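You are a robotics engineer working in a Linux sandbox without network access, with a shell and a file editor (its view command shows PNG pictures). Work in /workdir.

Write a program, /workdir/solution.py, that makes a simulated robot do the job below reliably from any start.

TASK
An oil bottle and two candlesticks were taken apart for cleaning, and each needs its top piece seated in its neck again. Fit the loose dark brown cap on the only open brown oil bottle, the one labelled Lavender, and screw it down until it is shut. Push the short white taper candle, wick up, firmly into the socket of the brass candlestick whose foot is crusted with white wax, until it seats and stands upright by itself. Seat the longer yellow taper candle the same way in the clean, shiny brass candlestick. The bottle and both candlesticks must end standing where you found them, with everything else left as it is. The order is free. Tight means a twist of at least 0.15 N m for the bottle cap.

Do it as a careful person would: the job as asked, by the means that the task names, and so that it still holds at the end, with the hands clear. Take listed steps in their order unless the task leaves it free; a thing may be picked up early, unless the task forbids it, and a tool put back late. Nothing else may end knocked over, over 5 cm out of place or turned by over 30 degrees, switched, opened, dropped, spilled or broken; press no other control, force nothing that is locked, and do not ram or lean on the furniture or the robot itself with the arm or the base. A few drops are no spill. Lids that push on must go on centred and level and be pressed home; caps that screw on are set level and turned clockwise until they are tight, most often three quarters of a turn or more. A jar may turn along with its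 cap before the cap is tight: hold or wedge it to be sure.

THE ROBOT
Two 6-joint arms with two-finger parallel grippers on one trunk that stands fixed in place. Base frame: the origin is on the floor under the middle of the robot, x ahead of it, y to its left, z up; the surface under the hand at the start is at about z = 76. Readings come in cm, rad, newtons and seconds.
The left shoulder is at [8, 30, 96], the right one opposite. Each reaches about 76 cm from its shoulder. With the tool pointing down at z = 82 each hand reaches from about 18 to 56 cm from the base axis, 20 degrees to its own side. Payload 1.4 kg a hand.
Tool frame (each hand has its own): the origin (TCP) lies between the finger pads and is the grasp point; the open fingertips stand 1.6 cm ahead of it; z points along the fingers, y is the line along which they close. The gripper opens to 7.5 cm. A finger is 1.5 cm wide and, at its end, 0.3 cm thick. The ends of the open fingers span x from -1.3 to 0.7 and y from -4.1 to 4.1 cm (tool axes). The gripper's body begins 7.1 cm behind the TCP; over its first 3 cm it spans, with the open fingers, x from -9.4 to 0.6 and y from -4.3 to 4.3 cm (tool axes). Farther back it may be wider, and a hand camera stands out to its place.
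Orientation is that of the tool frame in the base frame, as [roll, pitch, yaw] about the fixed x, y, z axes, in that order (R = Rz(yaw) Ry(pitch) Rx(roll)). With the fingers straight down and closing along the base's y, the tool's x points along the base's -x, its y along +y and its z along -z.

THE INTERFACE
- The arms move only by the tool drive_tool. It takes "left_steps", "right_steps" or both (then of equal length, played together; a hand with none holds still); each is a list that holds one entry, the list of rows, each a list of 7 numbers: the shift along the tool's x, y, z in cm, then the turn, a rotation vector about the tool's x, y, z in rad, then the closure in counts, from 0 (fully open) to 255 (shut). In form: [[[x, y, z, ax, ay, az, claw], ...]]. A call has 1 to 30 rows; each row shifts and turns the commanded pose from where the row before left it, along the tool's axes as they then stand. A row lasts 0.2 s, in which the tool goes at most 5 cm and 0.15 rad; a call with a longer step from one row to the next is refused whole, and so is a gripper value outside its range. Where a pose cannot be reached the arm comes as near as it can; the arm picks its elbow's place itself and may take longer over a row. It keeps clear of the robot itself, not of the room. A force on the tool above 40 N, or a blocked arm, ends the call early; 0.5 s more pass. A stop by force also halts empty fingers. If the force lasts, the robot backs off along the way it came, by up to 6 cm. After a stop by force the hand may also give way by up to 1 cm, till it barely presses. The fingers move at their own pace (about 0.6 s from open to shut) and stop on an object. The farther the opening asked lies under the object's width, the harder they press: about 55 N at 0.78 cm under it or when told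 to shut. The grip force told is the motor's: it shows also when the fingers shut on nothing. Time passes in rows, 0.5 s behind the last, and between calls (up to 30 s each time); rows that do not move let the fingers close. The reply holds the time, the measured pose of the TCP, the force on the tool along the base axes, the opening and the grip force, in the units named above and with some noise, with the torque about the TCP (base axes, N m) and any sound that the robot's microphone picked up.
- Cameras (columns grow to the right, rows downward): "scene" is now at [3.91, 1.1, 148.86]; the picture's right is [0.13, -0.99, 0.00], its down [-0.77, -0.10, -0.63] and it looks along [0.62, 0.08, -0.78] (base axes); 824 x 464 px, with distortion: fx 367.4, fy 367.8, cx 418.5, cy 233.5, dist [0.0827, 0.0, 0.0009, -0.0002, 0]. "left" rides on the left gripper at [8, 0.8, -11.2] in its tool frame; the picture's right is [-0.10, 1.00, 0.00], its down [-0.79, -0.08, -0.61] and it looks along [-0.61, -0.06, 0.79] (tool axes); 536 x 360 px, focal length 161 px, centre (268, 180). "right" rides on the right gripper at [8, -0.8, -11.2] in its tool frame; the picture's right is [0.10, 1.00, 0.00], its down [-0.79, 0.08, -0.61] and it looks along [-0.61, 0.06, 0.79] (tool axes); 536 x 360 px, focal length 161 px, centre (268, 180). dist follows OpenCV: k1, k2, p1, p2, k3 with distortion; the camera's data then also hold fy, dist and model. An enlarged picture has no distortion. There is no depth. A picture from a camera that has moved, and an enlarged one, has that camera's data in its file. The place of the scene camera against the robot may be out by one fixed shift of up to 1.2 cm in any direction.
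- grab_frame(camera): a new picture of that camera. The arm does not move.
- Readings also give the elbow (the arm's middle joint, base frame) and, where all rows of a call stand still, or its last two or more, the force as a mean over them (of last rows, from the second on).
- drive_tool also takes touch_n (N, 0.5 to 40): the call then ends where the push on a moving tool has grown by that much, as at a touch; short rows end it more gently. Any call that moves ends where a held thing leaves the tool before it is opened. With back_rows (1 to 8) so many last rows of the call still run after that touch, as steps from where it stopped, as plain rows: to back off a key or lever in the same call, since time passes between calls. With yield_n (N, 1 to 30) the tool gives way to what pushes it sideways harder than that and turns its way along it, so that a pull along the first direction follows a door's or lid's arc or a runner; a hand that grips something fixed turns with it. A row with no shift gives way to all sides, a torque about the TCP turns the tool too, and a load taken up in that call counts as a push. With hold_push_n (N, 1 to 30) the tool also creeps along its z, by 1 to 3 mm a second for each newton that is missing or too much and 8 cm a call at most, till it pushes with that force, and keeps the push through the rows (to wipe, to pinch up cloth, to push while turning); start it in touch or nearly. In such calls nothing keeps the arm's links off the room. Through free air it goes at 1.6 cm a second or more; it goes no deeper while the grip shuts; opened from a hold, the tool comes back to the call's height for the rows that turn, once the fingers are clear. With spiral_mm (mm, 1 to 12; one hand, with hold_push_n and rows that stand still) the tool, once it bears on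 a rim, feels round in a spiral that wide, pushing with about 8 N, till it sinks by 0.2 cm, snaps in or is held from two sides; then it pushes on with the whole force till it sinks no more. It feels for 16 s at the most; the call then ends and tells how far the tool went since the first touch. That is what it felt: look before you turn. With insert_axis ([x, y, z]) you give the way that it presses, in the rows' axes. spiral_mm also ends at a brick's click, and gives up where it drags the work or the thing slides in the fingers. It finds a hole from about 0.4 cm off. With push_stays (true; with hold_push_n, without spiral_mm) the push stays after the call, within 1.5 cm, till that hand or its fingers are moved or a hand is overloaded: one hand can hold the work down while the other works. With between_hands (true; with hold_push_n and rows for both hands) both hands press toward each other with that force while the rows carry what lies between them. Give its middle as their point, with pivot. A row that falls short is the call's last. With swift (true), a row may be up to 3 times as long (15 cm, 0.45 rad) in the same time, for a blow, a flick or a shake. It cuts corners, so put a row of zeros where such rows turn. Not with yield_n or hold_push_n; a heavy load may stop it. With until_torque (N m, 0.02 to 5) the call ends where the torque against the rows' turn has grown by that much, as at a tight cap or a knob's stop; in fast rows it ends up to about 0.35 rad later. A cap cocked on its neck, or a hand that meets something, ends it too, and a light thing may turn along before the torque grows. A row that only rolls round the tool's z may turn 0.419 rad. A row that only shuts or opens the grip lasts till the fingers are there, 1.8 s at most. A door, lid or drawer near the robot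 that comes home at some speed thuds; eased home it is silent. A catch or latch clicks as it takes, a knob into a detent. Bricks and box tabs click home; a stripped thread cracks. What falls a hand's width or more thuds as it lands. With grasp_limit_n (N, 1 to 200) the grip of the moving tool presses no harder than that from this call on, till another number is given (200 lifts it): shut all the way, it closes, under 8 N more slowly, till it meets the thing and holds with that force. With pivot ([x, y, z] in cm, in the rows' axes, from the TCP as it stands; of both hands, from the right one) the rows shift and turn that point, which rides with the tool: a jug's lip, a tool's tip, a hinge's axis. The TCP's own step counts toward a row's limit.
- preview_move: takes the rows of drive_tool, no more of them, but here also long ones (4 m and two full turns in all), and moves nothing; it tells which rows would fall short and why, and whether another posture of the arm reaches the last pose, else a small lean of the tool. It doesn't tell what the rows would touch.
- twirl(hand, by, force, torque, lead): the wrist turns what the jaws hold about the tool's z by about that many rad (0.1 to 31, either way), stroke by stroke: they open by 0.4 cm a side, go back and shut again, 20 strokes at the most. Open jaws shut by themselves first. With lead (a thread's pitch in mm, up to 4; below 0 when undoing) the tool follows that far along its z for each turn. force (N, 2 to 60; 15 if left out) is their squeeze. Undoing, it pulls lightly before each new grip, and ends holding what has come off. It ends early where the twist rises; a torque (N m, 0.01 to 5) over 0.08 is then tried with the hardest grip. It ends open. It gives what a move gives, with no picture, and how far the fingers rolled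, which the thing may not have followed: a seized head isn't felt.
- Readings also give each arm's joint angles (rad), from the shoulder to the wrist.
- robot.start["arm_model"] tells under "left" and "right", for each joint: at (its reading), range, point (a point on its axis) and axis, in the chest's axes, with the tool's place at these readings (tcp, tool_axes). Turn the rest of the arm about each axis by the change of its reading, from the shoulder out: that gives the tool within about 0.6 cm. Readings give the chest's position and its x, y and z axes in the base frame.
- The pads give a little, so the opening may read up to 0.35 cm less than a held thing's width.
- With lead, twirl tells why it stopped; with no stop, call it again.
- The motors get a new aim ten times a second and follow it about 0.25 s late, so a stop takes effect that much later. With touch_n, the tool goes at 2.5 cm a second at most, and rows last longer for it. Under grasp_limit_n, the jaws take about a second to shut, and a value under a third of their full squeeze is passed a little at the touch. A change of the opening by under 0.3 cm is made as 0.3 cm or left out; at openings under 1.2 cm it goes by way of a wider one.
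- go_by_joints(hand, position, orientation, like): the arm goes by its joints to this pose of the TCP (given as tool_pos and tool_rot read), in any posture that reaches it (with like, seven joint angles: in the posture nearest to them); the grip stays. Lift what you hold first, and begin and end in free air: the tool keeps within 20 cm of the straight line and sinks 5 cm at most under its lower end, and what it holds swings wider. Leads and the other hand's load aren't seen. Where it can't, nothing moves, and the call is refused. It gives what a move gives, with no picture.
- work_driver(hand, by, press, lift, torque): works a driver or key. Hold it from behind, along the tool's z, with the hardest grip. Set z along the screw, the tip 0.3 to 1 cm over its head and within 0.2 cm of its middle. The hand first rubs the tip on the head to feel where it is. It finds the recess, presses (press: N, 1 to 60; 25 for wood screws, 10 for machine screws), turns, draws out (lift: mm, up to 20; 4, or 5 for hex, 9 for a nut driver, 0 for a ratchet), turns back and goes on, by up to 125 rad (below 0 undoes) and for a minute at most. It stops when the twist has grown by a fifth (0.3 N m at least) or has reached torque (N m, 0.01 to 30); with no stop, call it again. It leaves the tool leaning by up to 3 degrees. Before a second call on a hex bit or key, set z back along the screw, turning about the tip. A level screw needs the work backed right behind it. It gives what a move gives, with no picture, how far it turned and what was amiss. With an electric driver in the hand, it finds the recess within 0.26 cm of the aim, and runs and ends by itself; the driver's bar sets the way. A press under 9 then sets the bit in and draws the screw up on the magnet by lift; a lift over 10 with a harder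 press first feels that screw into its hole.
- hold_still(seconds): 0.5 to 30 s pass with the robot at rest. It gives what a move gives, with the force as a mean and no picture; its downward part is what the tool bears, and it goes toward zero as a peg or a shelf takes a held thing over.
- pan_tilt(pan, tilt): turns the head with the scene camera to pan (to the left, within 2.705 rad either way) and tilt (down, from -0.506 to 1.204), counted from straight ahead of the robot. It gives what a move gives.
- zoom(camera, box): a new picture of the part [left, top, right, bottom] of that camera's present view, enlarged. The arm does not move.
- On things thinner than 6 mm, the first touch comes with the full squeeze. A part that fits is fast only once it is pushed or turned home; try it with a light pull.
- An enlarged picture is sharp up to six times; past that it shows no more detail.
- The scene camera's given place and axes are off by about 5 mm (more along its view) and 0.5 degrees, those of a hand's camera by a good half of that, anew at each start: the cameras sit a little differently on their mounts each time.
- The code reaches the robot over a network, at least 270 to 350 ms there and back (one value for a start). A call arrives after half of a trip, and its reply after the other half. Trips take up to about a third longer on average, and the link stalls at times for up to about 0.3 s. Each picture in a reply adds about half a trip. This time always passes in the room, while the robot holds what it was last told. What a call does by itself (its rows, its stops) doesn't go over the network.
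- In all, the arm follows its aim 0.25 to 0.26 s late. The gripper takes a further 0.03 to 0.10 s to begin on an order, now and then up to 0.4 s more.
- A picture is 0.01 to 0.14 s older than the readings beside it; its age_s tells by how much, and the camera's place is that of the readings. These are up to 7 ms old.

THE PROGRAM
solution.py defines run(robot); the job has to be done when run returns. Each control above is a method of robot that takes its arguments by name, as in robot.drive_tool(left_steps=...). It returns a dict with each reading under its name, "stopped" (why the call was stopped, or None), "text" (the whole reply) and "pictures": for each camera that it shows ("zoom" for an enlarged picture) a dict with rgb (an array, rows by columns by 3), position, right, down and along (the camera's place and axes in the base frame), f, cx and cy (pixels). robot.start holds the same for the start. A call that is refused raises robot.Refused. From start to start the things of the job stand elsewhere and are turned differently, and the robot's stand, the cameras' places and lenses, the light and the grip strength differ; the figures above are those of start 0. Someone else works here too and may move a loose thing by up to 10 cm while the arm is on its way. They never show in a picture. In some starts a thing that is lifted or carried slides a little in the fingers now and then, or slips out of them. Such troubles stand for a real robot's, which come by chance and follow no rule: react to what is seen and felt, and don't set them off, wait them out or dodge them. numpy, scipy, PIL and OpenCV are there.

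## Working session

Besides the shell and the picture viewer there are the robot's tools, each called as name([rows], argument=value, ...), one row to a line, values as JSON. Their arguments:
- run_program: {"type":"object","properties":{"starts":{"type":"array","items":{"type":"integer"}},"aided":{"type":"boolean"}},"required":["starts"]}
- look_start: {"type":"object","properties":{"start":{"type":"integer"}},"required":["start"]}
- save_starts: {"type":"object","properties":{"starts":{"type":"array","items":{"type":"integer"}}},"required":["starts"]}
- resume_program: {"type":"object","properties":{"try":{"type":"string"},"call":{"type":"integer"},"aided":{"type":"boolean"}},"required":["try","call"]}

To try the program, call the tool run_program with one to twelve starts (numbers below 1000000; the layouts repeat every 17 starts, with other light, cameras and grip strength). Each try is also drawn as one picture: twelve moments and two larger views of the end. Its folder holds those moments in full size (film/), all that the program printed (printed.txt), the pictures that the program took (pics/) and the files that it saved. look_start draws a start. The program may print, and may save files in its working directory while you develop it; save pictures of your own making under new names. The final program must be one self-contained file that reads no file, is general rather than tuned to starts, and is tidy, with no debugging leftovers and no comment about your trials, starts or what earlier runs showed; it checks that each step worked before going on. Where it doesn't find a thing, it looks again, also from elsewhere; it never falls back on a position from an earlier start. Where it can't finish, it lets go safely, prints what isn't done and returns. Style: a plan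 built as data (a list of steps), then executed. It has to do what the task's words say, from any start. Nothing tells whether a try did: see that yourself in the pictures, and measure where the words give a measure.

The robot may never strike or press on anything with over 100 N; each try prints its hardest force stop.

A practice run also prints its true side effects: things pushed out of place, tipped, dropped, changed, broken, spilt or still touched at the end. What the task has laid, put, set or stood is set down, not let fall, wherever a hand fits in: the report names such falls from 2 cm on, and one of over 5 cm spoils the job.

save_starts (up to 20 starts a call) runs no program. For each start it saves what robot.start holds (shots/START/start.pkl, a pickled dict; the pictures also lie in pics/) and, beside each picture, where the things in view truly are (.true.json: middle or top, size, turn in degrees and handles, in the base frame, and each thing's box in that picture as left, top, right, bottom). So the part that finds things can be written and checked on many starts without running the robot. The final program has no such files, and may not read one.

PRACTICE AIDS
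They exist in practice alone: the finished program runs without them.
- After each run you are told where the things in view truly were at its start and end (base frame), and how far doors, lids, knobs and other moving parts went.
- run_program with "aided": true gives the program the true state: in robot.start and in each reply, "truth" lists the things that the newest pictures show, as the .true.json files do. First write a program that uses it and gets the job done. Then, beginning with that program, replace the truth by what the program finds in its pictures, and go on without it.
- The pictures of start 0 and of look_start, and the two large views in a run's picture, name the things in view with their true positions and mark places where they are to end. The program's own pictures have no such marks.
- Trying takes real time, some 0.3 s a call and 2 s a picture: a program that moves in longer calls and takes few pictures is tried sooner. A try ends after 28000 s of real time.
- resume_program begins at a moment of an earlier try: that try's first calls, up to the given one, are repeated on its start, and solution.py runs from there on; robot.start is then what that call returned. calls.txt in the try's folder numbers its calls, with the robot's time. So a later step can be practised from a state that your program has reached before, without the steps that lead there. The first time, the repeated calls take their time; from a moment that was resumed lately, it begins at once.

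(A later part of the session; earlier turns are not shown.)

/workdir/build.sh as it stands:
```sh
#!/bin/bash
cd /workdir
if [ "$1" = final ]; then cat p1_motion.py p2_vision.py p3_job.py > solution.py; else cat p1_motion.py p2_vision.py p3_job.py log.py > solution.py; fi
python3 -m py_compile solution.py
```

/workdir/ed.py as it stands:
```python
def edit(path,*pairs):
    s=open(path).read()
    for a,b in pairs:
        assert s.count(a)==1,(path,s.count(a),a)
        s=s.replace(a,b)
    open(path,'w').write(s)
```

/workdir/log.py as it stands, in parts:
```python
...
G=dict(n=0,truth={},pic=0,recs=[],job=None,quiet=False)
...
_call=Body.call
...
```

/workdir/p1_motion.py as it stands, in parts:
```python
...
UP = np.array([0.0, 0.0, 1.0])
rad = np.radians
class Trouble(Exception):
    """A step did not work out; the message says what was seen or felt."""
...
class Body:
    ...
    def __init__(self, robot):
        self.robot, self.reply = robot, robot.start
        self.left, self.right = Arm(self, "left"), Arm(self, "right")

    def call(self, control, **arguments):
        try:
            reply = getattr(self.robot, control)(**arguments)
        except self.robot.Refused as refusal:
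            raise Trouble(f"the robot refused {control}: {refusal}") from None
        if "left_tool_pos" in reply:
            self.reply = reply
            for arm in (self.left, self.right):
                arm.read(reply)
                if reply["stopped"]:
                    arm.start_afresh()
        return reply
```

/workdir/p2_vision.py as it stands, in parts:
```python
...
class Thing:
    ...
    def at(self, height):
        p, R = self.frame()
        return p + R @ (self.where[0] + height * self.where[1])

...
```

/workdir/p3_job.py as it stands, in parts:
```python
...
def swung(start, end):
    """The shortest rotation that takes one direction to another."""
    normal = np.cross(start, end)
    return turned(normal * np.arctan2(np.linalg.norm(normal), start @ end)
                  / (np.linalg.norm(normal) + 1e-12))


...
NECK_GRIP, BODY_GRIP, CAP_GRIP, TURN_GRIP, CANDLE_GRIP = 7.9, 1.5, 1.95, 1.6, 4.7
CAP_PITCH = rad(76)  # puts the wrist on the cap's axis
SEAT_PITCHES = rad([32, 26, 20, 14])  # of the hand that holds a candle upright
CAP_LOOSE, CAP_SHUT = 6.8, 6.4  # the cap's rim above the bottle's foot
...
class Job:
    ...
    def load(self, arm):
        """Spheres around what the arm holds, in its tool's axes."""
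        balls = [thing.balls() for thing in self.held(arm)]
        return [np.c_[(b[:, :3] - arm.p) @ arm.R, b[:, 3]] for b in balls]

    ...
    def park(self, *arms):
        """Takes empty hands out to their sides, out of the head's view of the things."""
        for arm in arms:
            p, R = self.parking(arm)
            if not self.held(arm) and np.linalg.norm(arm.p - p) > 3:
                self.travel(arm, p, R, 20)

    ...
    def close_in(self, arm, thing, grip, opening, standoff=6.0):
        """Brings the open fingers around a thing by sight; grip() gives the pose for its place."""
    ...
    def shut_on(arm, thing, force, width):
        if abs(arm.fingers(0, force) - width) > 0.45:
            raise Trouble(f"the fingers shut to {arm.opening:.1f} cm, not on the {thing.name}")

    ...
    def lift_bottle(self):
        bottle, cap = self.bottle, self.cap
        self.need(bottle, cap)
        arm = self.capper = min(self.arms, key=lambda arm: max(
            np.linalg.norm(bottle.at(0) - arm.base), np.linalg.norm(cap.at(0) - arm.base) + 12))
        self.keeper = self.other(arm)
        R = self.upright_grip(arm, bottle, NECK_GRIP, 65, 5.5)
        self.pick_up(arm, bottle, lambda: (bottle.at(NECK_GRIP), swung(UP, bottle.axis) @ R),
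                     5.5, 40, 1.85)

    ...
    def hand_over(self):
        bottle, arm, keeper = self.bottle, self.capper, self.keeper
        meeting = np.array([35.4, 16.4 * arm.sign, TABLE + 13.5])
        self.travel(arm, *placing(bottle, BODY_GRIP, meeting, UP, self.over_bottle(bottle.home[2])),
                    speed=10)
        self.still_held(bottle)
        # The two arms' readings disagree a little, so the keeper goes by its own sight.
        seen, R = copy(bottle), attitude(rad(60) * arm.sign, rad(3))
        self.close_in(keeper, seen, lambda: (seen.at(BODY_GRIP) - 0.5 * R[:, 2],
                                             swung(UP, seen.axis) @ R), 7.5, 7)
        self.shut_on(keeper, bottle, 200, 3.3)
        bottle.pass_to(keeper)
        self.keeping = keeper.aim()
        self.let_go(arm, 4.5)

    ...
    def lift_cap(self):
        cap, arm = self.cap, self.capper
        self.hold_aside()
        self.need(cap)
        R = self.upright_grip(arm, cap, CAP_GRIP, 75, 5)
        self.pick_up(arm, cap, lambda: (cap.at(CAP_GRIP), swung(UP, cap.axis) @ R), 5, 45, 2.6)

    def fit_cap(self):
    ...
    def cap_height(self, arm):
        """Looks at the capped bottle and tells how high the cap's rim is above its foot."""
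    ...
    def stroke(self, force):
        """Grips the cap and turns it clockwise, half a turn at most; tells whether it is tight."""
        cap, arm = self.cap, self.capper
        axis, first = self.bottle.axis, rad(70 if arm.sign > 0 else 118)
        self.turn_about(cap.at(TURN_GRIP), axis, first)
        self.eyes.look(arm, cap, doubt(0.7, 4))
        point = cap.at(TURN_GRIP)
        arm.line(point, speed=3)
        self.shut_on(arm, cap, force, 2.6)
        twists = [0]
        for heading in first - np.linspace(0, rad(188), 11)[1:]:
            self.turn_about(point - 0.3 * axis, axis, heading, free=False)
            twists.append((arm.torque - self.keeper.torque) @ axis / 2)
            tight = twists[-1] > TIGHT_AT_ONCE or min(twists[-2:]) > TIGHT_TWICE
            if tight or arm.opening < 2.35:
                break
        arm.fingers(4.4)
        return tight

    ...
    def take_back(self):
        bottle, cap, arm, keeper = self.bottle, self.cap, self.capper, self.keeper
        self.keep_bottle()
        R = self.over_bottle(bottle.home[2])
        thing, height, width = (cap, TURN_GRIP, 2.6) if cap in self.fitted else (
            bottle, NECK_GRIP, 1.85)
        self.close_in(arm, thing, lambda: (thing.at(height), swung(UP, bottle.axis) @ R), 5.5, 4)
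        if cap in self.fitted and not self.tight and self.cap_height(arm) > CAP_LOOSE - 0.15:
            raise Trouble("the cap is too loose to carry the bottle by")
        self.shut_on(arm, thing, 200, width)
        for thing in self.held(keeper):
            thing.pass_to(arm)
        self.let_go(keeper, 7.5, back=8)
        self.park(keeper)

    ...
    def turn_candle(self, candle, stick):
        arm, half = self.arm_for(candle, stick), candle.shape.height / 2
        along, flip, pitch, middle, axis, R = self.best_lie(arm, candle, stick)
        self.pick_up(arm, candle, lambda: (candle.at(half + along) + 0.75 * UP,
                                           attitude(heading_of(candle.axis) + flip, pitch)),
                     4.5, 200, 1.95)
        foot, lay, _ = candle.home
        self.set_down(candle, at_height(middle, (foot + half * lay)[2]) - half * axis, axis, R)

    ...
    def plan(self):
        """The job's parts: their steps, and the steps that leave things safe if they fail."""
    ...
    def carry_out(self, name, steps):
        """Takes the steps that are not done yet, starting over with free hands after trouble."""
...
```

```bash
cd /workdir; cat log.py; ./show.sh 2>&1 | head -3; cat show.sh
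```

```text
# ======== development logging (not part of the final program)
import pickle,time,traceback,json,sys,io
np.set_printoptions(precision=2,suppress=True,linewidth=190)
DEV=json.load(open('/workdir/dev.json'))
TRUE={'oil bottle':'lavender oil bottle','cap':'bottle cap','white candle':'white taper candle','yellow candle':'yellow taper candle','waxy candlestick':'waxy candlestick','shiny candlestick':'brass candlestick'}
G=dict(n=0,truth={},pic=0,recs=[],job=None,quiet=False)
def say(*a):
    if not G['quiet']:print(*a)
_call=Body.call
def call(self,control,**a):
    G['n']+=1;G['cam']=a.get('camera',G.get('cam'));r=_call(self,control,**a);G['pic']+=len(r.get('pictures',{}))
    for t in r.get('truth',[]):
        if 'centre' in t and (t['name']!='bottle cap' or t['centre'][0]<76):G['truth'][t['name']]=t
    ex=[l for l in r['text'].split('\n') if l and not l.startswith(('left_','right_','left joints','right joints','chest','head','time'))] if control=='drive_tool' else []
    if r.get('stopped') or ex:print('   !',G['n'],str(r.get('stopped'))[:70],[e for e in ex if not e.startswith('stop')],self.left.p,self.right.p)
    return r
Body.call=call
def tr(name):
    t=G['truth'].get(TRUE[name]);return '' if not t else '%s y%d t%d'%(t['centre'],t['yaw'],t['tilt'])
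_loc=Picture.locate
def locate(self,shape,foot,axis,d,others=()):
    s,f,a=_loc(self,shape,foot,axis,d,others)
    th=[x for x in G['job'].things if x.shape.h is shape.h or np.array_equal(x.shape.h,shape.h)];th=min(th,key=lambda x:np.linalg.norm(x.at(0)-foot) if x.where else 99)
    m=f+a*shape.height/2;T=G['truth'].get(TRUE[th.name])
    say('   %s%d %-13s %.2f mid %s moved %s lean %s turned %.1f | %s'%('$' if self.eye[2]>135 else '#',G['n'],th.name[:13],s,m,m-foot-axis*shape.height/2,np.degrees(a[:2]).round(1) if a[2]>.7 else np.degrees([heading_of(a),a[2]]).round(1),np.degrees(np.linalg.norm(np.cross(a,axis))),tr(th.name)))
    G['recs'].append(dict(cam=G.get('cam'),n=G['n'],name=th.name,step=G.get('step'),eye=self.eye,f=self.f,centre=self.centre,foot=foot,axis=axis,doubt=d,shape=dict(shape.__dict__),others=[(o.name,o.at(0),o.axis) for o in others],out=(s,f,a),true=T))
    return s,f,a
Picture.locate=locate
def wrap(cls,name,post):
    f=getattr(cls,name)
    def g(self,*a,**k):
        r=f(self,*a,**k);post(self,r,*a,**k);return r
    setattr(cls,name,g)
def pair(A):
    J=G['job'];return ('cap','oil bottle') if J.bottle.holder else ('white candle','waxy candlestick') if A.sign>0 else ('yellow candle','shiny candlestick')
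_st=Job.still_held
def st(t):
    if t.holder.opening<1:print('   ! slipped',t.name,t.holder.p)
    _st(t)
Job.still_held=staticmethod(st)
wrap(Arm,'fingers',lambda A,r,o,force=200:o==0 and say('   grip',A.side,A.p,r))
G['tw']=[]
wrap(Job,'turn_about',lambda J,r,p,a,h,free=True:free or G['tw'].append((J.capper.torque-J.keeper.torque)@a/2))
wrap(Job,'stroke',lambda J,r,f:say('   stroke twist','/'.join('%.2f'%t for t in G['tw'][-3 if r else -1:]),'heading',round(np.degrees(wrapped(heading_of(J.capper.R[:,1])-np.pi/2))),tr('cap'),tr('oil bottle')))
wrap(Arm,'press',lambda A,r,*a:say('   pressed',A.p,*map(tr,pair(A))))
wrap(Arm,'follow',lambda A,r,path,free=True:free or say('   ~contact',A.side,A.p,'off',A.p-A.aim()[0],*map(tr,pair(A))))
wrap(Picture,'wick',lambda P,r,sh,*a:sh.wick and say('   $wick %.2f'%r))
wrap(Job,'cap_height',lambda J,r,arm:say('   cap height %.2f'%r))
wrap(Job,'hook',lambda J,r,piece,*a:say('   hook depth %.2f'%r,*map(tr,pair(piece.holder))))
class Pk(pickle.Pickler):
    def persistent_id(s,o):
        if o is G['robot']:return 'robot'
        if isinstance(o,type) and globals().get(o.__name__) is o and o.__module__==Job.__module__:return o.__name__
        for k in ('BOTTLE','CAP','CANDLESTICK'):
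            if o is globals()[k]:return k
class Un(pickle.Unpickler):
    def persistent_load(s,k):return G['robot'] if k=='robot' else globals()[k]
def dump():
    J=G['job'];rep=J.body.reply;J.body.reply={'time_s':rep['time_s']}
    with open('state_%d.pkl'%G['n'],'wb') as f:Pk(f).dump((J.__dict__,G['n'],G['truth']))
    J.body.reply=rep
for nm in 'lift_bottle hand_over lift_cap fit_cap screw_cap take_back put_back check_bottle turn_candle lift_candle seat_candle check_candle search'.split():
    def mk(nm,f):
        def g(self,*a):
            G['step']=nm;print('--',nm,'call',G['n'],'t',self.body.reply['time_s'])
            if nm!='search':dump()
            try:return f(self,*a)
            except Trouble as e:
                if DEV.get('stop'):print('TROUBLE',e);dump();raise KeyboardInterrupt
                raise
        return g
    setattr(Job,nm,mk(nm,getattr(Job,nm)))
_init=Job.__init__
def init(self,robot):
    G['job']=self
    if DEV.get('resume'):
        d,G['n'],G['truth']=Un(open('/workdir/runs/%s/state_%d.pkl'%tuple(DEV['resume']),'rb')).load();self.__dict__.update(d)
        def skip():del self.free_hands
        self.free_hands=skip
    else:_init(self,robot)
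Job.__init__=init
_plan=Job.plan
Job.plan=lambda J:[p for k,p in enumerate(_plan(J)) if k in DEV.get('parts',[0,1,2])]
_run=run
def run(robot):
    G['robot']=robot
    try:
        if DEV.get('exp'):exec(open('/workdir/'+DEV['exp']).read(),globals());experiment(Job(robot))
        else:_run(robot)
    except KeyboardInterrupt:pass
    except Exception:traceback.print_exc(file=sys.stdout)
    pickle.dump(G['recs'],open('recs.pkl','wb'));print('calls',G['n'],'pics',G['pic']);print('.'+' '*2500+'.')
grep: /workdir/runs//printed.txt: No such file or directory
#!/bin/bash
# show.sh run [from-pattern] [lines] [exclude regex]: log without head-camera lines
grep -vE '^(capping|seating|clearing).*: (lift|hand|fit|screw|take|put|lay|seat|check|park)' /workdir/runs/$1/printed.txt | grep -vE "${4:-^   [\$~]}" | sed -n "/${2:-.}/,\$p" | cut -c1-175 | grep -v '^ *$' | head -${3:-70}
```

```bash
cd /workdir && ls runs | tail -14; ls runs/$(ls runs | tail -1); grep -n "pressed" -B6 -A3 runs/$(ls runs | tail -1)/printed.txt | cut -c1-220 | head -50
```

```text
039_start227
040_start227
041_start244
041_start300
041_start301
041_start302
041_start303
041_start304
041_start305
041_start306
041_start307
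041_start308
041_start309
041_start310
calls.txt
film
film.png
pics
printed.txt
recs.pkl
solution.py
state_108.pkl
state_114.pkl
state_124.pkl
state_137.pkl
state_146.pkl
state_160.pkl
state_168.pkl
state_180.pkl
state_189.pkl
state_205.pkl
state_23.pkl
state_34.pkl
state_4.pkl
state_43.pkl
state_56.pkl
state_99.pkl
125-   ~contact left [55.85 22.26 95.91] off [ 0.22 -0.02  0.36] [56.4, 21.9, 96.0] y85 t11 [56.0, 22.0, 83.9] y-90 t0
126-   ~contact left [56.34 22.27 95.31] off [-0.37  0.15 -0.  ] [56.8, 21.9, 95.3] y85 t13 [56.0, 22.0, 83.9] y-90 t0
127-   ~contact left [55.59 22.33 94.8 ] off [-0.06  0.03 -0.16] [56.1, 22.0, 95.1] y85 t1 [56.0, 22.0, 83.9] y-90 t0
128-   ~contact left [55.44 22.37 94.58] off [0.1  0.01 0.01] [56.0, 22.0, 94.9] y85 t0 [56.0, 22.0, 83.9] y-90 t0
129-   hook depth 1.28 [56.0, 22.0, 94.9] y85 t0 [56.0, 22.0, 83.9] y-90 t0
130-   ~contact left [55.43 22.42 93.58] off [0.02 0.02 0.12] [55.9, 22.0, 94.0] y85 t0 [56.0, 22.0, 83.9] y-90 t0
131:   pressed [55.4  22.27 93.46] [55.9, 22.0, 93.9] y85 t0 [56.0, 22.0, 83.9] y-90 t0
132-seating the white candle: check it
133--- check_candle call 160 t 339.9
134-   $164 waxy candlest 0.67 mid [55.49 22.2  83.9 ] moved [-0.32 -0.41 -0.  ] lean [0.  0.2] turned 0.2 | [56.0, 22.0, 83.9] y-90 t0
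--
160-   ~contact right [ 55.77 -13.58  96.58] off [0.19 0.04 0.35] [56.8, -12.9, 98.2] y116 t12 [56.0, -13.0, 83.9] y-90 t0
161-   ~contact right [ 56.35 -13.34  96.01] off [-0.26 -0.09  0.  ] [57.4, -12.6, 97.6] y116 t13 [56.0, -13.0, 83.9] y-90 t0
162-   ~contact right [ 55.51 -13.64  95.69] off [-0.07 -0.03  0.04] [56.1, -13.0, 97.6] y117 t1 [56.0, -13.0, 83.9] y-90 t0
163-   ~contact right [ 55.42 -13.67  95.5 ] off [0.14 0.05 0.24] [56.1, -13.0, 97.4] y117 t1 [56.0, -13.0, 83.9] y-90 t0
164-   hook depth 1.05 [56.1, -13.0, 97.4] y117 t1 [56.0, -13.0, 83.9] y-90 t0
165-   ~contact right [ 55.45 -13.64  94.28] off [0.1  0.05 0.12] [56.1, -13.0, 96.3] y117 t1 [56.0, -13.0, 83.9] y-90 t0
166:   pressed [ 55.46 -13.64  94.19] [56.1, -13.0, 96.1] y117 t1 [56.0, -13.0, 83.9] y-90 t0
167-seating the yellow candle: check it
168--- check_candle call 205 t 435.5
169-   $209 shiny candles 0.51 mid [ 55.74 -12.43  83.9 ] moved [ 0.01  1.16 -0.  ] lean [0.1 0.2] turned 0.2 | [56.0, -13.0, 83.9] y-90 t0
```

```bash
cd /workdir && cp p1_motion.py old/p1_041.py && cp p2_vision.py old/p2_041.py && cp p3_job.py old/p3_041.py
python3 - <<'E'
from ed import edit
edit('p1_motion.py',
("        self.robot, self.reply = robot, robot.start\n","        self.robot = robot\n"),
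("            self.reply = reply\n",""))
edit('log.py',
("G['cam']=a.get('camera',G.get('cam'));r=_call(self,control,**a);","G['cam']=a.get('camera',G.get('cam'));r=_call(self,control,**a);G['t']=r.get('time_s',G.get('t'));"),
("J=G['job'];rep=J.body.reply;J.body.reply={'time_s':rep['time_s']}","J=G['job']"),
("    J.body.reply=rep\n",""),
("self.body.reply['time_s']","G.get('t')"))
edit('p3_job.py',
('''        thing, height, width = (cap, TURN_GRIP, 2.6) if cap in self.fitted else (
            bottle, NECK_GRIP, 1.85)
        self.close_in(arm, thing, lambda: (thing.at(height), swung(UP, bottle.axis) @ R), 5.5, 4)
        if cap in self.fitted and not self.tight and self.cap_height(arm) > CAP_LOOSE - 0.15:
            raise Trouble("the cap is too loose to carry the bottle by")
        self.shut_on(arm, thing, 200, width)
''','''        if self.tight:
            thing, height, width = cap, TURN_GRIP, CAP_WIDTH
        elif cap in self.fitted:  # a loose cap would come off, so the fingers reach past it
            thing, height, width = cap, -1.9, BODY_WIDTH
        else:
            thing, height, width = bottle, NECK_GRIP, NECK_WIDTH
        self.close_in(arm, thing, lambda: (thing.at(height), swung(UP, bottle.axis) @ R), 5.5, 4)
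        self.shut_on(arm, thing, 200, width)
'''),
("CAP_PITCH = rad(76)","NECK_WIDTH, BODY_WIDTH, CAP_WIDTH, CANDLE_WIDTH = 1.85, 3.3, 2.6, 1.95  # as the fingers read them\nCAP_PITCH = rad(76)"),
("5.5, 40, 1.85)","5.5, 40, NECK_WIDTH)"),
("self.shut_on(keeper, bottle, 200, 3.3)","self.shut_on(keeper, bottle, 200, BODY_WIDTH)"),
("swung(UP, cap.axis) @ R), 5, 45, 2.6)","swung(UP, cap.axis) @ R),\n                     5, 45, CAP_WIDTH)"),
("self.shut_on(arm, cap, force, 2.6)","self.shut_on(arm, cap, force, CAP_WIDTH)"),
("arm.opening < 2.35","arm.opening < CAP_WIDTH - 0.25"),
("4.5, 200, 1.95)","4.5, 200, CANDLE_WIDTH)"),
("5, 200, 1.95)","5, 200, CANDLE_WIDTH)"),
)
E
grep -n "reply" dry.py v.py | head; ./build.sh; awk 'length>100{print FILENAME": "FNR}' p?_*.py; python3 -m pyflakes --version; python3 -m pylint --version; python3 -m flake8 --version
grep -n "^--" runs/041_start300/printed.txt | head -12; grep -n "^--" runs/041_start30[1-9]/printed.txt | grep screw_cap; grep -m1 "grip" runs/041_start30?/printed.txt
```

```text
2:-- lift_bottle call 4 t 6.6
3:-- search call 8 t 14.8
20:-- hand_over call 22 t 59.6
25:-- lift_cap call 33 t 84.3
30:-- fit_cap call 42 t 103.9
44:-- screw_cap call 57 t 133.4
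83:-- take_back call 101 t 208.8
88:-- put_back call 111 t 230.0
94:-- check_bottle call 116 t 240.7
104:-- turn_candle call 126 t 250.5
112:-- lift_candle call 138 t 284.6
119:-- seat_candle call 147 t 304.8
runs/041_start301/printed.txt:44:-- screw_cap call 57 t 130.3
runs/041_start302/printed.txt:44:-- screw_cap call 55 t 132.1
runs/041_start303/printed.txt:44:-- screw_cap call 56 t 130.7
runs/041_start304/printed.txt:44:-- screw_cap call 56 t 132.2
runs/041_start305/printed.txt:60:-- screw_cap call 77 t 174.1
runs/041_start306/printed.txt:44:-- screw_cap call 56 t 133.4
runs/041_start307/printed.txt:44:-- screw_cap call 57 t 135.7
runs/041_start308/printed.txt:44:-- screw_cap call 57 t 132.5
runs/041_start309/printed.txt:44:-- screw_cap call 56 t 135.8
runs/041_start300/printed.txt:   grip left [45.09  2.45 84.19] 1.82
runs/041_start301/printed.txt:   grip left [45.84 10.51 84.02] 1.76
runs/041_start302/printed.txt:   grip left [49.09  6.27 84.72] 1.81
runs/041_start303/printed.txt:   grip left [47.29 -5.55 84.67] 1.79
runs/041_start304/printed.txt:   grip left [51.99 -3.5  84.25] 1.8
runs/041_start305/printed.txt:   grip left [51.82  5.47 83.49] 1.82
runs/041_start306/printed.txt:   grip left [42.84 12.88 83.88] 1.82
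runs/041_start307/printed.txt:   grip left [52.03  6.31 84.05] 1.8
runs/041_start308/printed.txt:   grip left [50.43  6.01 83.8 ] 1.81
runs/041_start309/printed.txt:   grip left [46.21  8.86 84.36] 1.84
python3.13: No module named pyflakes
python3.13: No module named pylint
python3.13: No module named flake8
```

```bash
cd /workdir && cat > x.py <<'E'
def experiment(J):
    del J.free_hands
    print(J.carry_out("retreat", J.plan()[0].retreat))
    J.park(*J.arms)
E
echo '{"resume":["041_start300",57],"exp":"x.py"}' > dev.json; ./build.sh
```

```text
(no output)
```

resume_program(try="041_start300", call=57, aided=true)

```text
start 300: the program ran to its end; ended at 176 s after 18 calls; force stops 0; side effects: none; picture: runs/042_start300/film.png
truly, at the start (base frame, cm): lavender oil bottle middle [45.8, 2.7, 80.0], turned 159.0 degrees; white taper candle middle [45.7, 25.0, 77.0], turned -90.0 degrees; waxy candlestick socket top [61.0, 17.0, 89.6], turned -89.0 degrees; yellow taper candle middle [43.5, -26.0, 77.0], turned -90.0 degrees; brass candlestick socket top [61.0, -18.0, 89.6], turned -97.0 degrees; bottle cap middle [44.0, 8.0, 77.1], turned -90.0 degrees; brass candlestick middle [61.0, -18.0, 83.9], turned -90.0 degrees; waxy candlestick middle [61.0, 17.0, 83.9], turned -90.0 degrees; shelter card middle [66.4, 41.1, 76.2], its own corners [[59.0, 45.5, 76.1], [59.6, 35.8, 76.1], [73.8, 36.7, 76.1], [73.2, 46.4, 76.1]], 100% lying open; purple stone middle [67.5, 41.0, 77.0], turned 145.0 degrees; trust card middle [67.0, -42.6, 76.9], its own corners [[59.8, -37.9, 76.8], [60.0, -47.5, 76.8], [74.2, -47.3, 76.9], [74.0, -37.6, 76.9]], 100% lying open; renewal card middle [66.9, 54.9, 76.2], its own corners [[60.2, 60.3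, 76.1], [59.5, 50.6, 76.1], [73.6, 49.5, 76.1], [74.4, 59.2, 76.1]], 100% lying open; marbled begin card middle [66.4, -4.1, 76.1], its own corners [[60.5, 2.1, 76.0], [58.4, -7.4, 76.0], [72.3, -10.4, 76.0], [74.3, -0.9, 76.1]], 100% lying open; pink stone middle [68.0, 55.0, 77.0], turned -74.0 degrees; marbled listen card middle [67.5, -56.5, 76.1], its own corners [[59.9, -52.4, 76.0], [60.9, -62.1, 76.0], [75.1, -60.6, 76.0], [74.1, -50.9, 76.0]], 100% lying open; marbled breathe card middle [69.4, -2.7, 76.0], its own corners [[61.7, 1.1, 76.0], [63.1, -8.5, 76.0], [77.1, -6.5, 76.0], [75.7, 3.1, 76.0]], 100% lying open
truly, at the end (base frame, cm): lavender oil bottle middle [45.3, 2.8, 80.0], turned 158.0 degrees; white taper candle middle [45.7, 25.0, 77.0], turned -90.0 degrees; waxy candlestick socket top [61.0, 17.0, 89.6], turned -89.0 degrees; yellow taper candle middle [43.5, -26.0, 77.0], turned -90.0 degrees; brass candlestick socket top [61.0, -18.0, 89.6], turned -97.0 degrees
                                                                                                                                                                                                                                                                                                                                                                                                                                                                                                                                                                                                                                                                                                                                                                                                                                                                                                                                                                                                                                                                                                                                                                                                                                                                                                                                                                                                                                      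                                                                                                                                                                                                                                                                                                                                                                                                                                                                                                                                                                                                                                                                                                                                                                                                                                                                                                                                                                                                                                                                                                                                                            .
```

```bash
cd /workdir && ./show.sh 042_start300 . 40 'XXXX'; ls runs/042_start300/film
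```

```text
retreat: take the bottle back
-- take_back call 59 t 137.7
   #62 cap           0.66 mid [34.98 15.94 94.9 ] moved [-0.15  0.11  0.08] lean [-0.8  0.4] turned 1.3 | [35.5, 16.0, 94.6] y-87 t2
   #64 cap           0.66 mid [35.09 15.8  94.39] moved [ 0.11 -0.17 -0.15] lean [-0.6  2.4] turned 1.3 | [35.5, 16.0, 94.2] y-87 t2
   grip left [35.2  16.   91.36] 3.31
retreat: put it back
-- put_back call 69 t 159.3
   #71 cap           0.64 mid [44.94  2.4  86.45] moved [ 0.02 -0.07  0.04] lean [0.9 2.8] turned 0.7 | [45.4, 2.5, 86.1] y-95 t0
   #71 oil bottle    0.50 mid [44.76  2.28 82.45] moved [-0.02  0.01 -0.06] lean [3.  1.8] turned 0.2 | [45.4, 2.6, 82.2] y158 t0
   cap height 6.92
   ~contact left [44.98  3.16 81.83] off [-0.2   0.1   0.29] [45.2, 2.7, 83.9] y-95 t1 [45.2, 2.8, 80.0] y158 t1
True
calls 75 pics 3
.                                                                                                                                                                              
00_0s.png
01_13s.png
02_31s.png
03_50s.png
04_63s.png
05_77s.png
06_89s.png
07_104s.png
08_121s.png
09_138s.png
10_159s.png
11_176s.png
```

View /workdir/runs/042_start300/film.png

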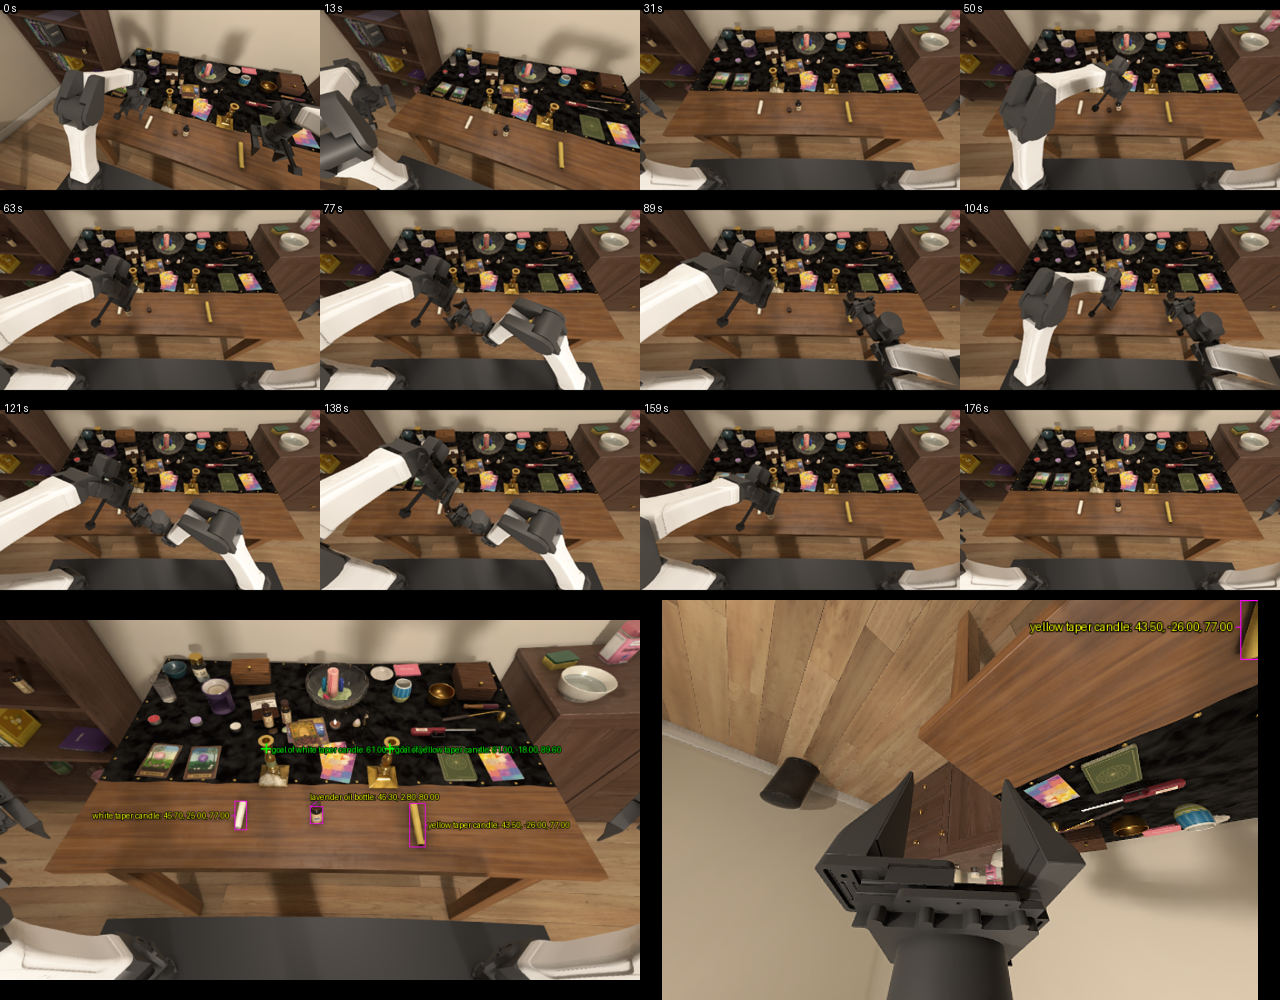

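```bash
cd /workdir && python3 - <<'E'
import json,glob
f=sorted(glob.glob('shots/0/**/*scene*.true.json',recursive=True))[0]
d=json.load(open(f))
L=d if isinstance(d,list) else d.get('things',d)
for t in L:
    if any(k in t['name'] for k in('candle','bottle')):print(t)
E
ls runs | head -30; for r in 012 013 014; do for d in runs/${r}_*; do echo == $d; cut -c1-200 $d/printed.txt | grep -v '^ *$' | tail -32; done; done
```

```text
{'name': 'lavender oil bottle', 'centre': [42.3, 12.9, 80.0], 'size': [3.4, 3.4, 8.0], 'yaw': 140.0, 'tilt': 0, 'foot_top_z': [76.0, 84.0], 'box': [375, 272, 392, 302]}
{'name': 'white taper candle', 'centre': [40.7, 35.0, 77.0], 'size': [2.1, 2.0, 8.5], 'yaw': -90.0, 'tilt': 91, 'foot_top_z': [75.9, 78.0], 'box': [273, 269, 295, 308]}
{'name': 'waxy candlestick socket', 'top': [56.0, 27.0, 89.6], 'size': [2.3, 2.3], 'yaw': -89.0}
{'name': 'yellow taper candle', 'centre': [38.5, -16.0, 77.0], 'size': [2.1, 2.0, 13.0], 'yaw': -90.0, 'tilt': 91, 'foot_top_z': [75.9, 78.0], 'box': [513, 296, 526, 361]}
{'name': 'brass candlestick socket', 'top': [56.0, -8.0, 89.6], 'size': [2.3, 2.3], 'yaw': -97.0}
{'name': 'bottle cap', 'centre': [39.0, 18.0, 77.1], 'size': [2.7, 2.7, 2.2], 'yaw': -90.0, 'tilt': 0, 'foot_top_z': [76.0, 78.2], 'box': [352, 296, 365, 312]}
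{'name': 'waxy candlestick', 'centre': [56.0, 27.0, 83.9], 'size': [9.1, 9.1, 15.8], 'yaw': -90.0, 'tilt': 0, 'foot_top_z': [76.0, 91.8], 'box': [317, 188, 361, 257]}
{'name': 'brass candlestick', 'centre': [56.0, -8.0, 83.9], 'size': [9.1, 9.1, 15.8], 'yaw': -90.0, 'tilt': 0, 'foot_top_z': [76.0, 91.8], 'box': [461, 204, 502, 274]}
002_start0
003_start0
004_start0
005_start1
006_start0
007_start0
008_start0
009_start0
010_start0
011_start0
012_start0
013_start0
014_start0
015_start2
015_start3
016_start2
017_start2
017_start3
017_start7
018_start10
018_start3
019_start10
020_start10
021_start10
022_start0
022_start7
023_start0
023_start7
024_start0
025_start0
== runs/012_start0
    [('white ta', [56.1, 26.8, 93.9], 68.0, 2), ('waxy can', [56.0, 27.0, 83.9], -90.0, 0)]
push 12 [57.38 26.75 94.32] F [-3.8  1.  10.1] w 1.8 [([58.1, 26.5, 93.9], 68.0, 5), ([58.3, 26.6, 83.9], -92.0, 0)]  
    t 68.5 [-0.93 -8.69 -0.71]
   after [57.38 26.75 94.32] F [-3.9  0.6  9.9] w 1.8 [([58.1, 26.5, 93.9], 68.0, 5), ([58.4, 26.6, 83.9], -92.0, 0)]  
   up [57.4  26.73 94.35] F [-4.   1.   6.2] w 1.8 [([58.1, 26.5, 93.9], 68.0, 5), ([58.4, 26.6, 83.9], -92.0, 0)]  
   up [57.49 26.74 94.41] F [-1.7  0.5  3.8] w 1.8 [([58.2, 26.5, 93.9], 68.0, 4), ([58.4, 26.6, 83.9], -92.0, 0)]  
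   up [57.52 26.73 94.46] F [0.7 0.3 1.9] w 1.8 [([58.2, 26.5, 93.9], 68.0, 4), ([58.4, 26.6, 83.9], -92.0, 0)]  
push 16 [58.34 26.49 94.03] F [-4.5  0.5 13.5] w 1.79 [([59.1, 26.2, 93.9], 73.0, 6), ([59.3, 26.4, 83.9], -94.0, 0)]  
    t 79.3 [ -1.95 -15.25  -1.36]
   after [58.35 26.49 94.02] F [-3.6  0.6 13.7] w 1.79 [([59.1, 26.2, 93.9], 73.0, 6), ([59.3, 26.4, 83.9], -94.0, 0)]  
   up [58.36 26.49 93.99] F [-4.1  0.6  8.4] w 1.79 [([59.1, 26.2, 93.9], 73.0, 6), ([59.3, 26.4, 83.9], -94.0, 0)]  
   up [58.46 26.46 94.07] F [-3.2  0.6  9.1] w 1.79 [([59.2, 26.2, 93.9], 73.0, 5), ([59.3, 26.4, 83.9], -94.0, 0)]  
   up [58.52 26.44 94.16] F [0.1 0.8 6. ] w 1.79 [([59.2, 26.2, 93.9], 73.0, 5), ([59.3, 26.4, 83.9], -94.0, 0)]  
push 20 [58.74 26.2  94.41] F [-0.8 -1.   2.3] w 1.79 [([59.4, 25.9, 94.1], 78.0, 7), ([59.7, 26.3, 84.1], -96.0, 2)] stopped in row 20 (left hand): the arm was blocked; the commanded pose is now the 
    t 90.6 [ -4.16 -24.32  -1.54]
   after [58.79 26.32 94.41] F [-2.1 -0.3  0.2] w 1.79 [([59.4, 26.0, 94.1], 78.0, 7), ([59.7, 26.4, 84.0], -95.0, 1)]  ['stops so far: 1']
   up [58.91 26.4  94.45] F [ 0.5  0.1 -1.7] w 1.79 [([59.5, 26.0, 94.0], 79.0, 6), ([59.7, 26.5, 84.0], -94.0, 1)]  ['stops so far: 1']
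   up [58.84 26.45 94.48] F [ 0.7  0.2 -3. ] w 1.79 [([59.4, 26.1, 94.0], 79.0, 6), ([59.6, 26.6, 84.0], -93.0, 1)]  ['stops so far: 1']
   up [58.71 26.44 94.6 ] F [ 1.9 -0.2 -3.5] w 1.79 [([59.3, 26.2, 94.1], 79.0, 6), ([59.4, 26.7, 84.1], -91.0, 2)]  ['stops so far: 1']
push 25 [59.79 26.19 94.06] F [-5.9 -0.8 10.4] w 1.81 [([60.3, 25.7, 94.1], 80.0, 9), ([60.6, 26.5, 84.1], -96.0, 3)]  ['stops so far: 1']
    t 101.5 [ -5.2  -33.07  -2.08]
   after [59.8  26.2  94.06] F [-5.1 -0.2 10.6] w 1.81 [([60.4, 25.7, 94.1], 80.0, 9), ([60.6, 26.5, 84.1], -96.0, 3)]  ['stops so far: 1']
   up [59.89 26.21 94.09] F [-3.2 -0.3  6.3] w 1.81 [([60.4, 25.8, 94.1], 81.0, 9), ([60.7, 26.5, 84.1], -96.0, 3)]  ['stops so far: 1']
   up [59.94 26.22 94.12] F [-2.1  0.1  5. ] w 1.81 [([60.5, 25.8, 94.1], 81.0, 8), ([60.7, 26.6, 84.1], -96.0, 3)]  ['stops so far: 1']
   up [59.99 26.25 94.15] F [-0.9  0.3  3.1] w 1.81 [([60.5, 25.9, 94.1], 80.0, 8), ([60.7, 26.6, 84.1], -96.0, 2)]  ['stops so far: 1']
push 30 [61.35 27.02 92.83] F [ 0.5  0.6 29.7] w 1.88 [([62.0, 26.9, 93.9], 80.0, 6), ([62.2, 27.2, 83.9], -102.0, 0)]  ['stops so far: 1']
    t 112.3 [ -5.52 -34.06  -0.22]
   after [61.42 27.1  92.85] F [ 0.9 -0.1 29. ] w 1.88 [([62.1, 26.9, 93.9], 80.0, 6), ([62.2, 27.2, 83.9], -103.0, 0)]  ['stops so far: 1']
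   up [61.44 27.05 93.38] F [ 4.9 -0.6 26. ] w 1.87 [([62.1, 26.9, 93.9], 80.0, 6), ([62.2, 27.2, 83.9], -103.0, 0)]  ['stops so far: 1']
   up [61.43 27.08 93.43] F [ 5.6  0.  21.5] w 1.87 [([62.1, 26.9, 93.9], 81.0, 6), ([62.2, 27.2, 83.9], -103.0, 0)]  ['stops so far: 1']
   up [61.39 27.2  93.48] F [ 8.6  0.6 15.7] w 1.87 [([62.1, 26.9, 93.9], 81.0, 6), ([62.2, 27.3, 83.9], -102.0, 0)]  ['stops so far: 1']
== runs/013_start0
    [('white ta', [56.1, 26.8, 93.9], 68.0, 2), ('waxy can', [56.0, 27.0, 83.9], -90.0, 0)]
open [55.55 27.01 94.64] F [-1.3  0.8  2.6] w 5.69 [([56.0, 27.0, 93.8], 68.0, 0), ([56.0, 27.0, 83.9], -90.0, 0)]  
pitched [54.91 27.1  96.79] F [-10.5   1.4  -3.9] w 5.69 [([56.0, 27.0, 93.8], 68.0, 0), ([56.0, 27.0, 83.9], -90.0, 0)]  
[ 1.1  -0.15 -0.1 ] [-0.   -0.01 -0.  ]
[0.01 0.06 0.36] [ 0. -0.  0.]
[ 0.   -0.03 -0.22] [-0.  0. -0.]
at [56.06 26.77 96.17] F [-0.3  0.  -0.8] w 5.69 [([56.0, 27.0, 93.8], 68.0, 0), ([56.0, 27.0, 83.9], -90.0, 0)]  
grip [56.1  26.76 96.2 ] F [ 5.4 -0.6  2.2] w 1.75 [([56.0, 26.9, 93.9], 68.0, 2), ([56.0, 27.0, 83.9], -90.0, 0)]  
push 6 [56.06 26.77 96.06] F [0.4 0.  5.4] w 1.75 [([56.0, 26.9, 93.9], 68.0, 2), ([56.0, 27.0, 83.9], -90.0, 0)]  
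      err [ 1.59 -0.23  2.67] 0.086615611302606 [ 0.  0.  0. -0.  0.  0.  0.]
  pull 4 [56.19 26.82 96.7 ] F [-1.3 -0.2 -2.1] w 1.75 [([56.0, 26.9, 94.3], 69.0, 2), ([56.0, 27.0, 83.9], -90.0, 0)]  
push 10 [55.98 26.83 95.99] F [ 1.3 -0.6  9.5] w 1.74 [([56.0, 26.9, 93.9], 69.0, 1), ([56.0, 27.0, 83.9], -90.0, 0)]  
      err [ 2.73 -0.25  4.33] 0.15721469790201076 [-0.    0.    0.    0.01 -0.    0.    0.  ]
  pull 4 [56.2  26.79 96.88] F [-4.5  0.7 -3.2] w 1.74 [([56.1, 26.9, 94.5], 69.0, 1), ([56.0, 27.0, 83.9], -90.0, 0)]  
push 14 [55.91 26.81 95.85] F [ 3.4  0.3 13.7] w 1.74 [([56.0, 26.9, 93.9], 69.0, 1), ([56.0, 27.0, 83.9], -90.0, 0)]  
      err [ 3.96 -0.35  5.81] 0.2257741670164577 [-0.   -0.    0.    0.01 -0.    0.    0.  ]
  pull 4 [56.19 26.79 97.04] F [-2.8  1.5 -2.5] w 1.74 [([56.0, 26.9, 94.7], 69.0, 1), ([56.0, 27.0, 83.9], -90.0, 0)]  
push 18 [55.78 26.85 95.75] F [ 2.3 -0.2 16.9] w 1.74 [([56.0, 26.9, 93.8], 69.0, 1), ([56.0, 27.0, 83.9], -90.0, 0)]  
      err [ 5.18 -0.39  7.21] 0.29038930155461185 [-0.    0.    0.    0.01  0.    0.    0.  ]
  pull 4 [56.19 26.8  96.77] F [ 0.6  0.8 -1.1] w 1.74 [([56.1, 26.9, 94.4], 69.0, 1), ([56.0, 27.0, 83.9], -90.0, 0)]  
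push 22 [55.7  26.81 95.59] F [-0.9 -0.2 17.7] w 1.74 [([56.0, 26.9, 93.8], 69.0, 1), ([56.0, 27.0, 83.9], -90.0, 0)]  
      err [ 6.51 -0.52  8.44] 0.3589438513933235 [0.   0.   0.   0.02 0.   0.   0.  ]
  pull 4 [56.18 26.76 96.99] F [-7.6 -0.1 -4.3] w 1.74 [([56.0, 26.9, 94.7], 69.0, 1), ([56.0, 27.0, 83.9], -90.0, 0)]  
push 26 [55.55 26.87 95.38] F [ 2.   0.2 23.5] w 1.74 [([55.9, 26.9, 93.8], 69.0, 1), ([56.0, 27.0, 83.9], -90.0, 0)]  
      err [ 7.81 -0.55  9.49] 0.42351890862554686 [-0.    0.    0.    0.03  0.    0.    0.  ]
  pull 4 [56.19 26.76 96.89] F [ 0.2  1.  -1.6] w 1.74 [([56.0, 26.9, 94.5], 69.0, 1), ([56.0, 27.0, 83.9], -90.0, 0)]  
push 30 [55.49 26.89 94.85] F [-1.4 -0.6 25. ] w 1.74 [([55.9, 26.9, 93.8], 69.0, 1), ([56.0, 27.0, 83.9], -90.0, 0)]  
      err [ 9.23 -0.62 10.1 ] 0.48410861812319345 [-0.    0.01  0.    0.03 -0.    0.    0.  ]
  pull 4 [56.16 26.79 96.86] F [-3.  -0.2 -3. ] w 1.74 [([56.0, 26.9, 94.5], 69.0, 1), ([56.0, 27.0, 83.9], -90.0, 0)]  
== runs/014_start0
    [('white ta', [55.9, 26.9, 94.4], 69.0, 1), ('waxy can', [56.0, 27.0, 83.9], -90.0, 0)]
{'name': 'white taper candle', 'centre': [55.9, 26.9, 94.4], 'size': [2.1, 2.0, 8.5], 'yaw': 69.0, 'tilt': 1, 'foot_top_z': [90.2, 98.7]}
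up [56.03 26.85 97.43] F [-5.6  0.8 -2.7] w 1.74 [([55.9, 26.9, 95.2], 69.0, 1), ([56.0, 27.0, 83.9], -90.0, 0)]  
open [56.03 26.85 97.45] F [-0.4 -0.8 -0.2] w 4.54 [([56.0, 27.0, 93.8], 70.0, 0), ([56.0, 27.0, 83.9], -90.0, 0)]  
    [('white ta', [56.0, 27.0, 93.8], 70.0, 0), ('waxy can', [56.0, 27.0, 83.9], -90.0, 0)]
{'name': 'white taper candle', 'centre': [56.0, 27.0, 93.8], 'size': [2.1, 2.0, 8.5], 'yaw': 70.0, 'tilt': 0, 'foot_top_z': [89.6, 98.1]}
```

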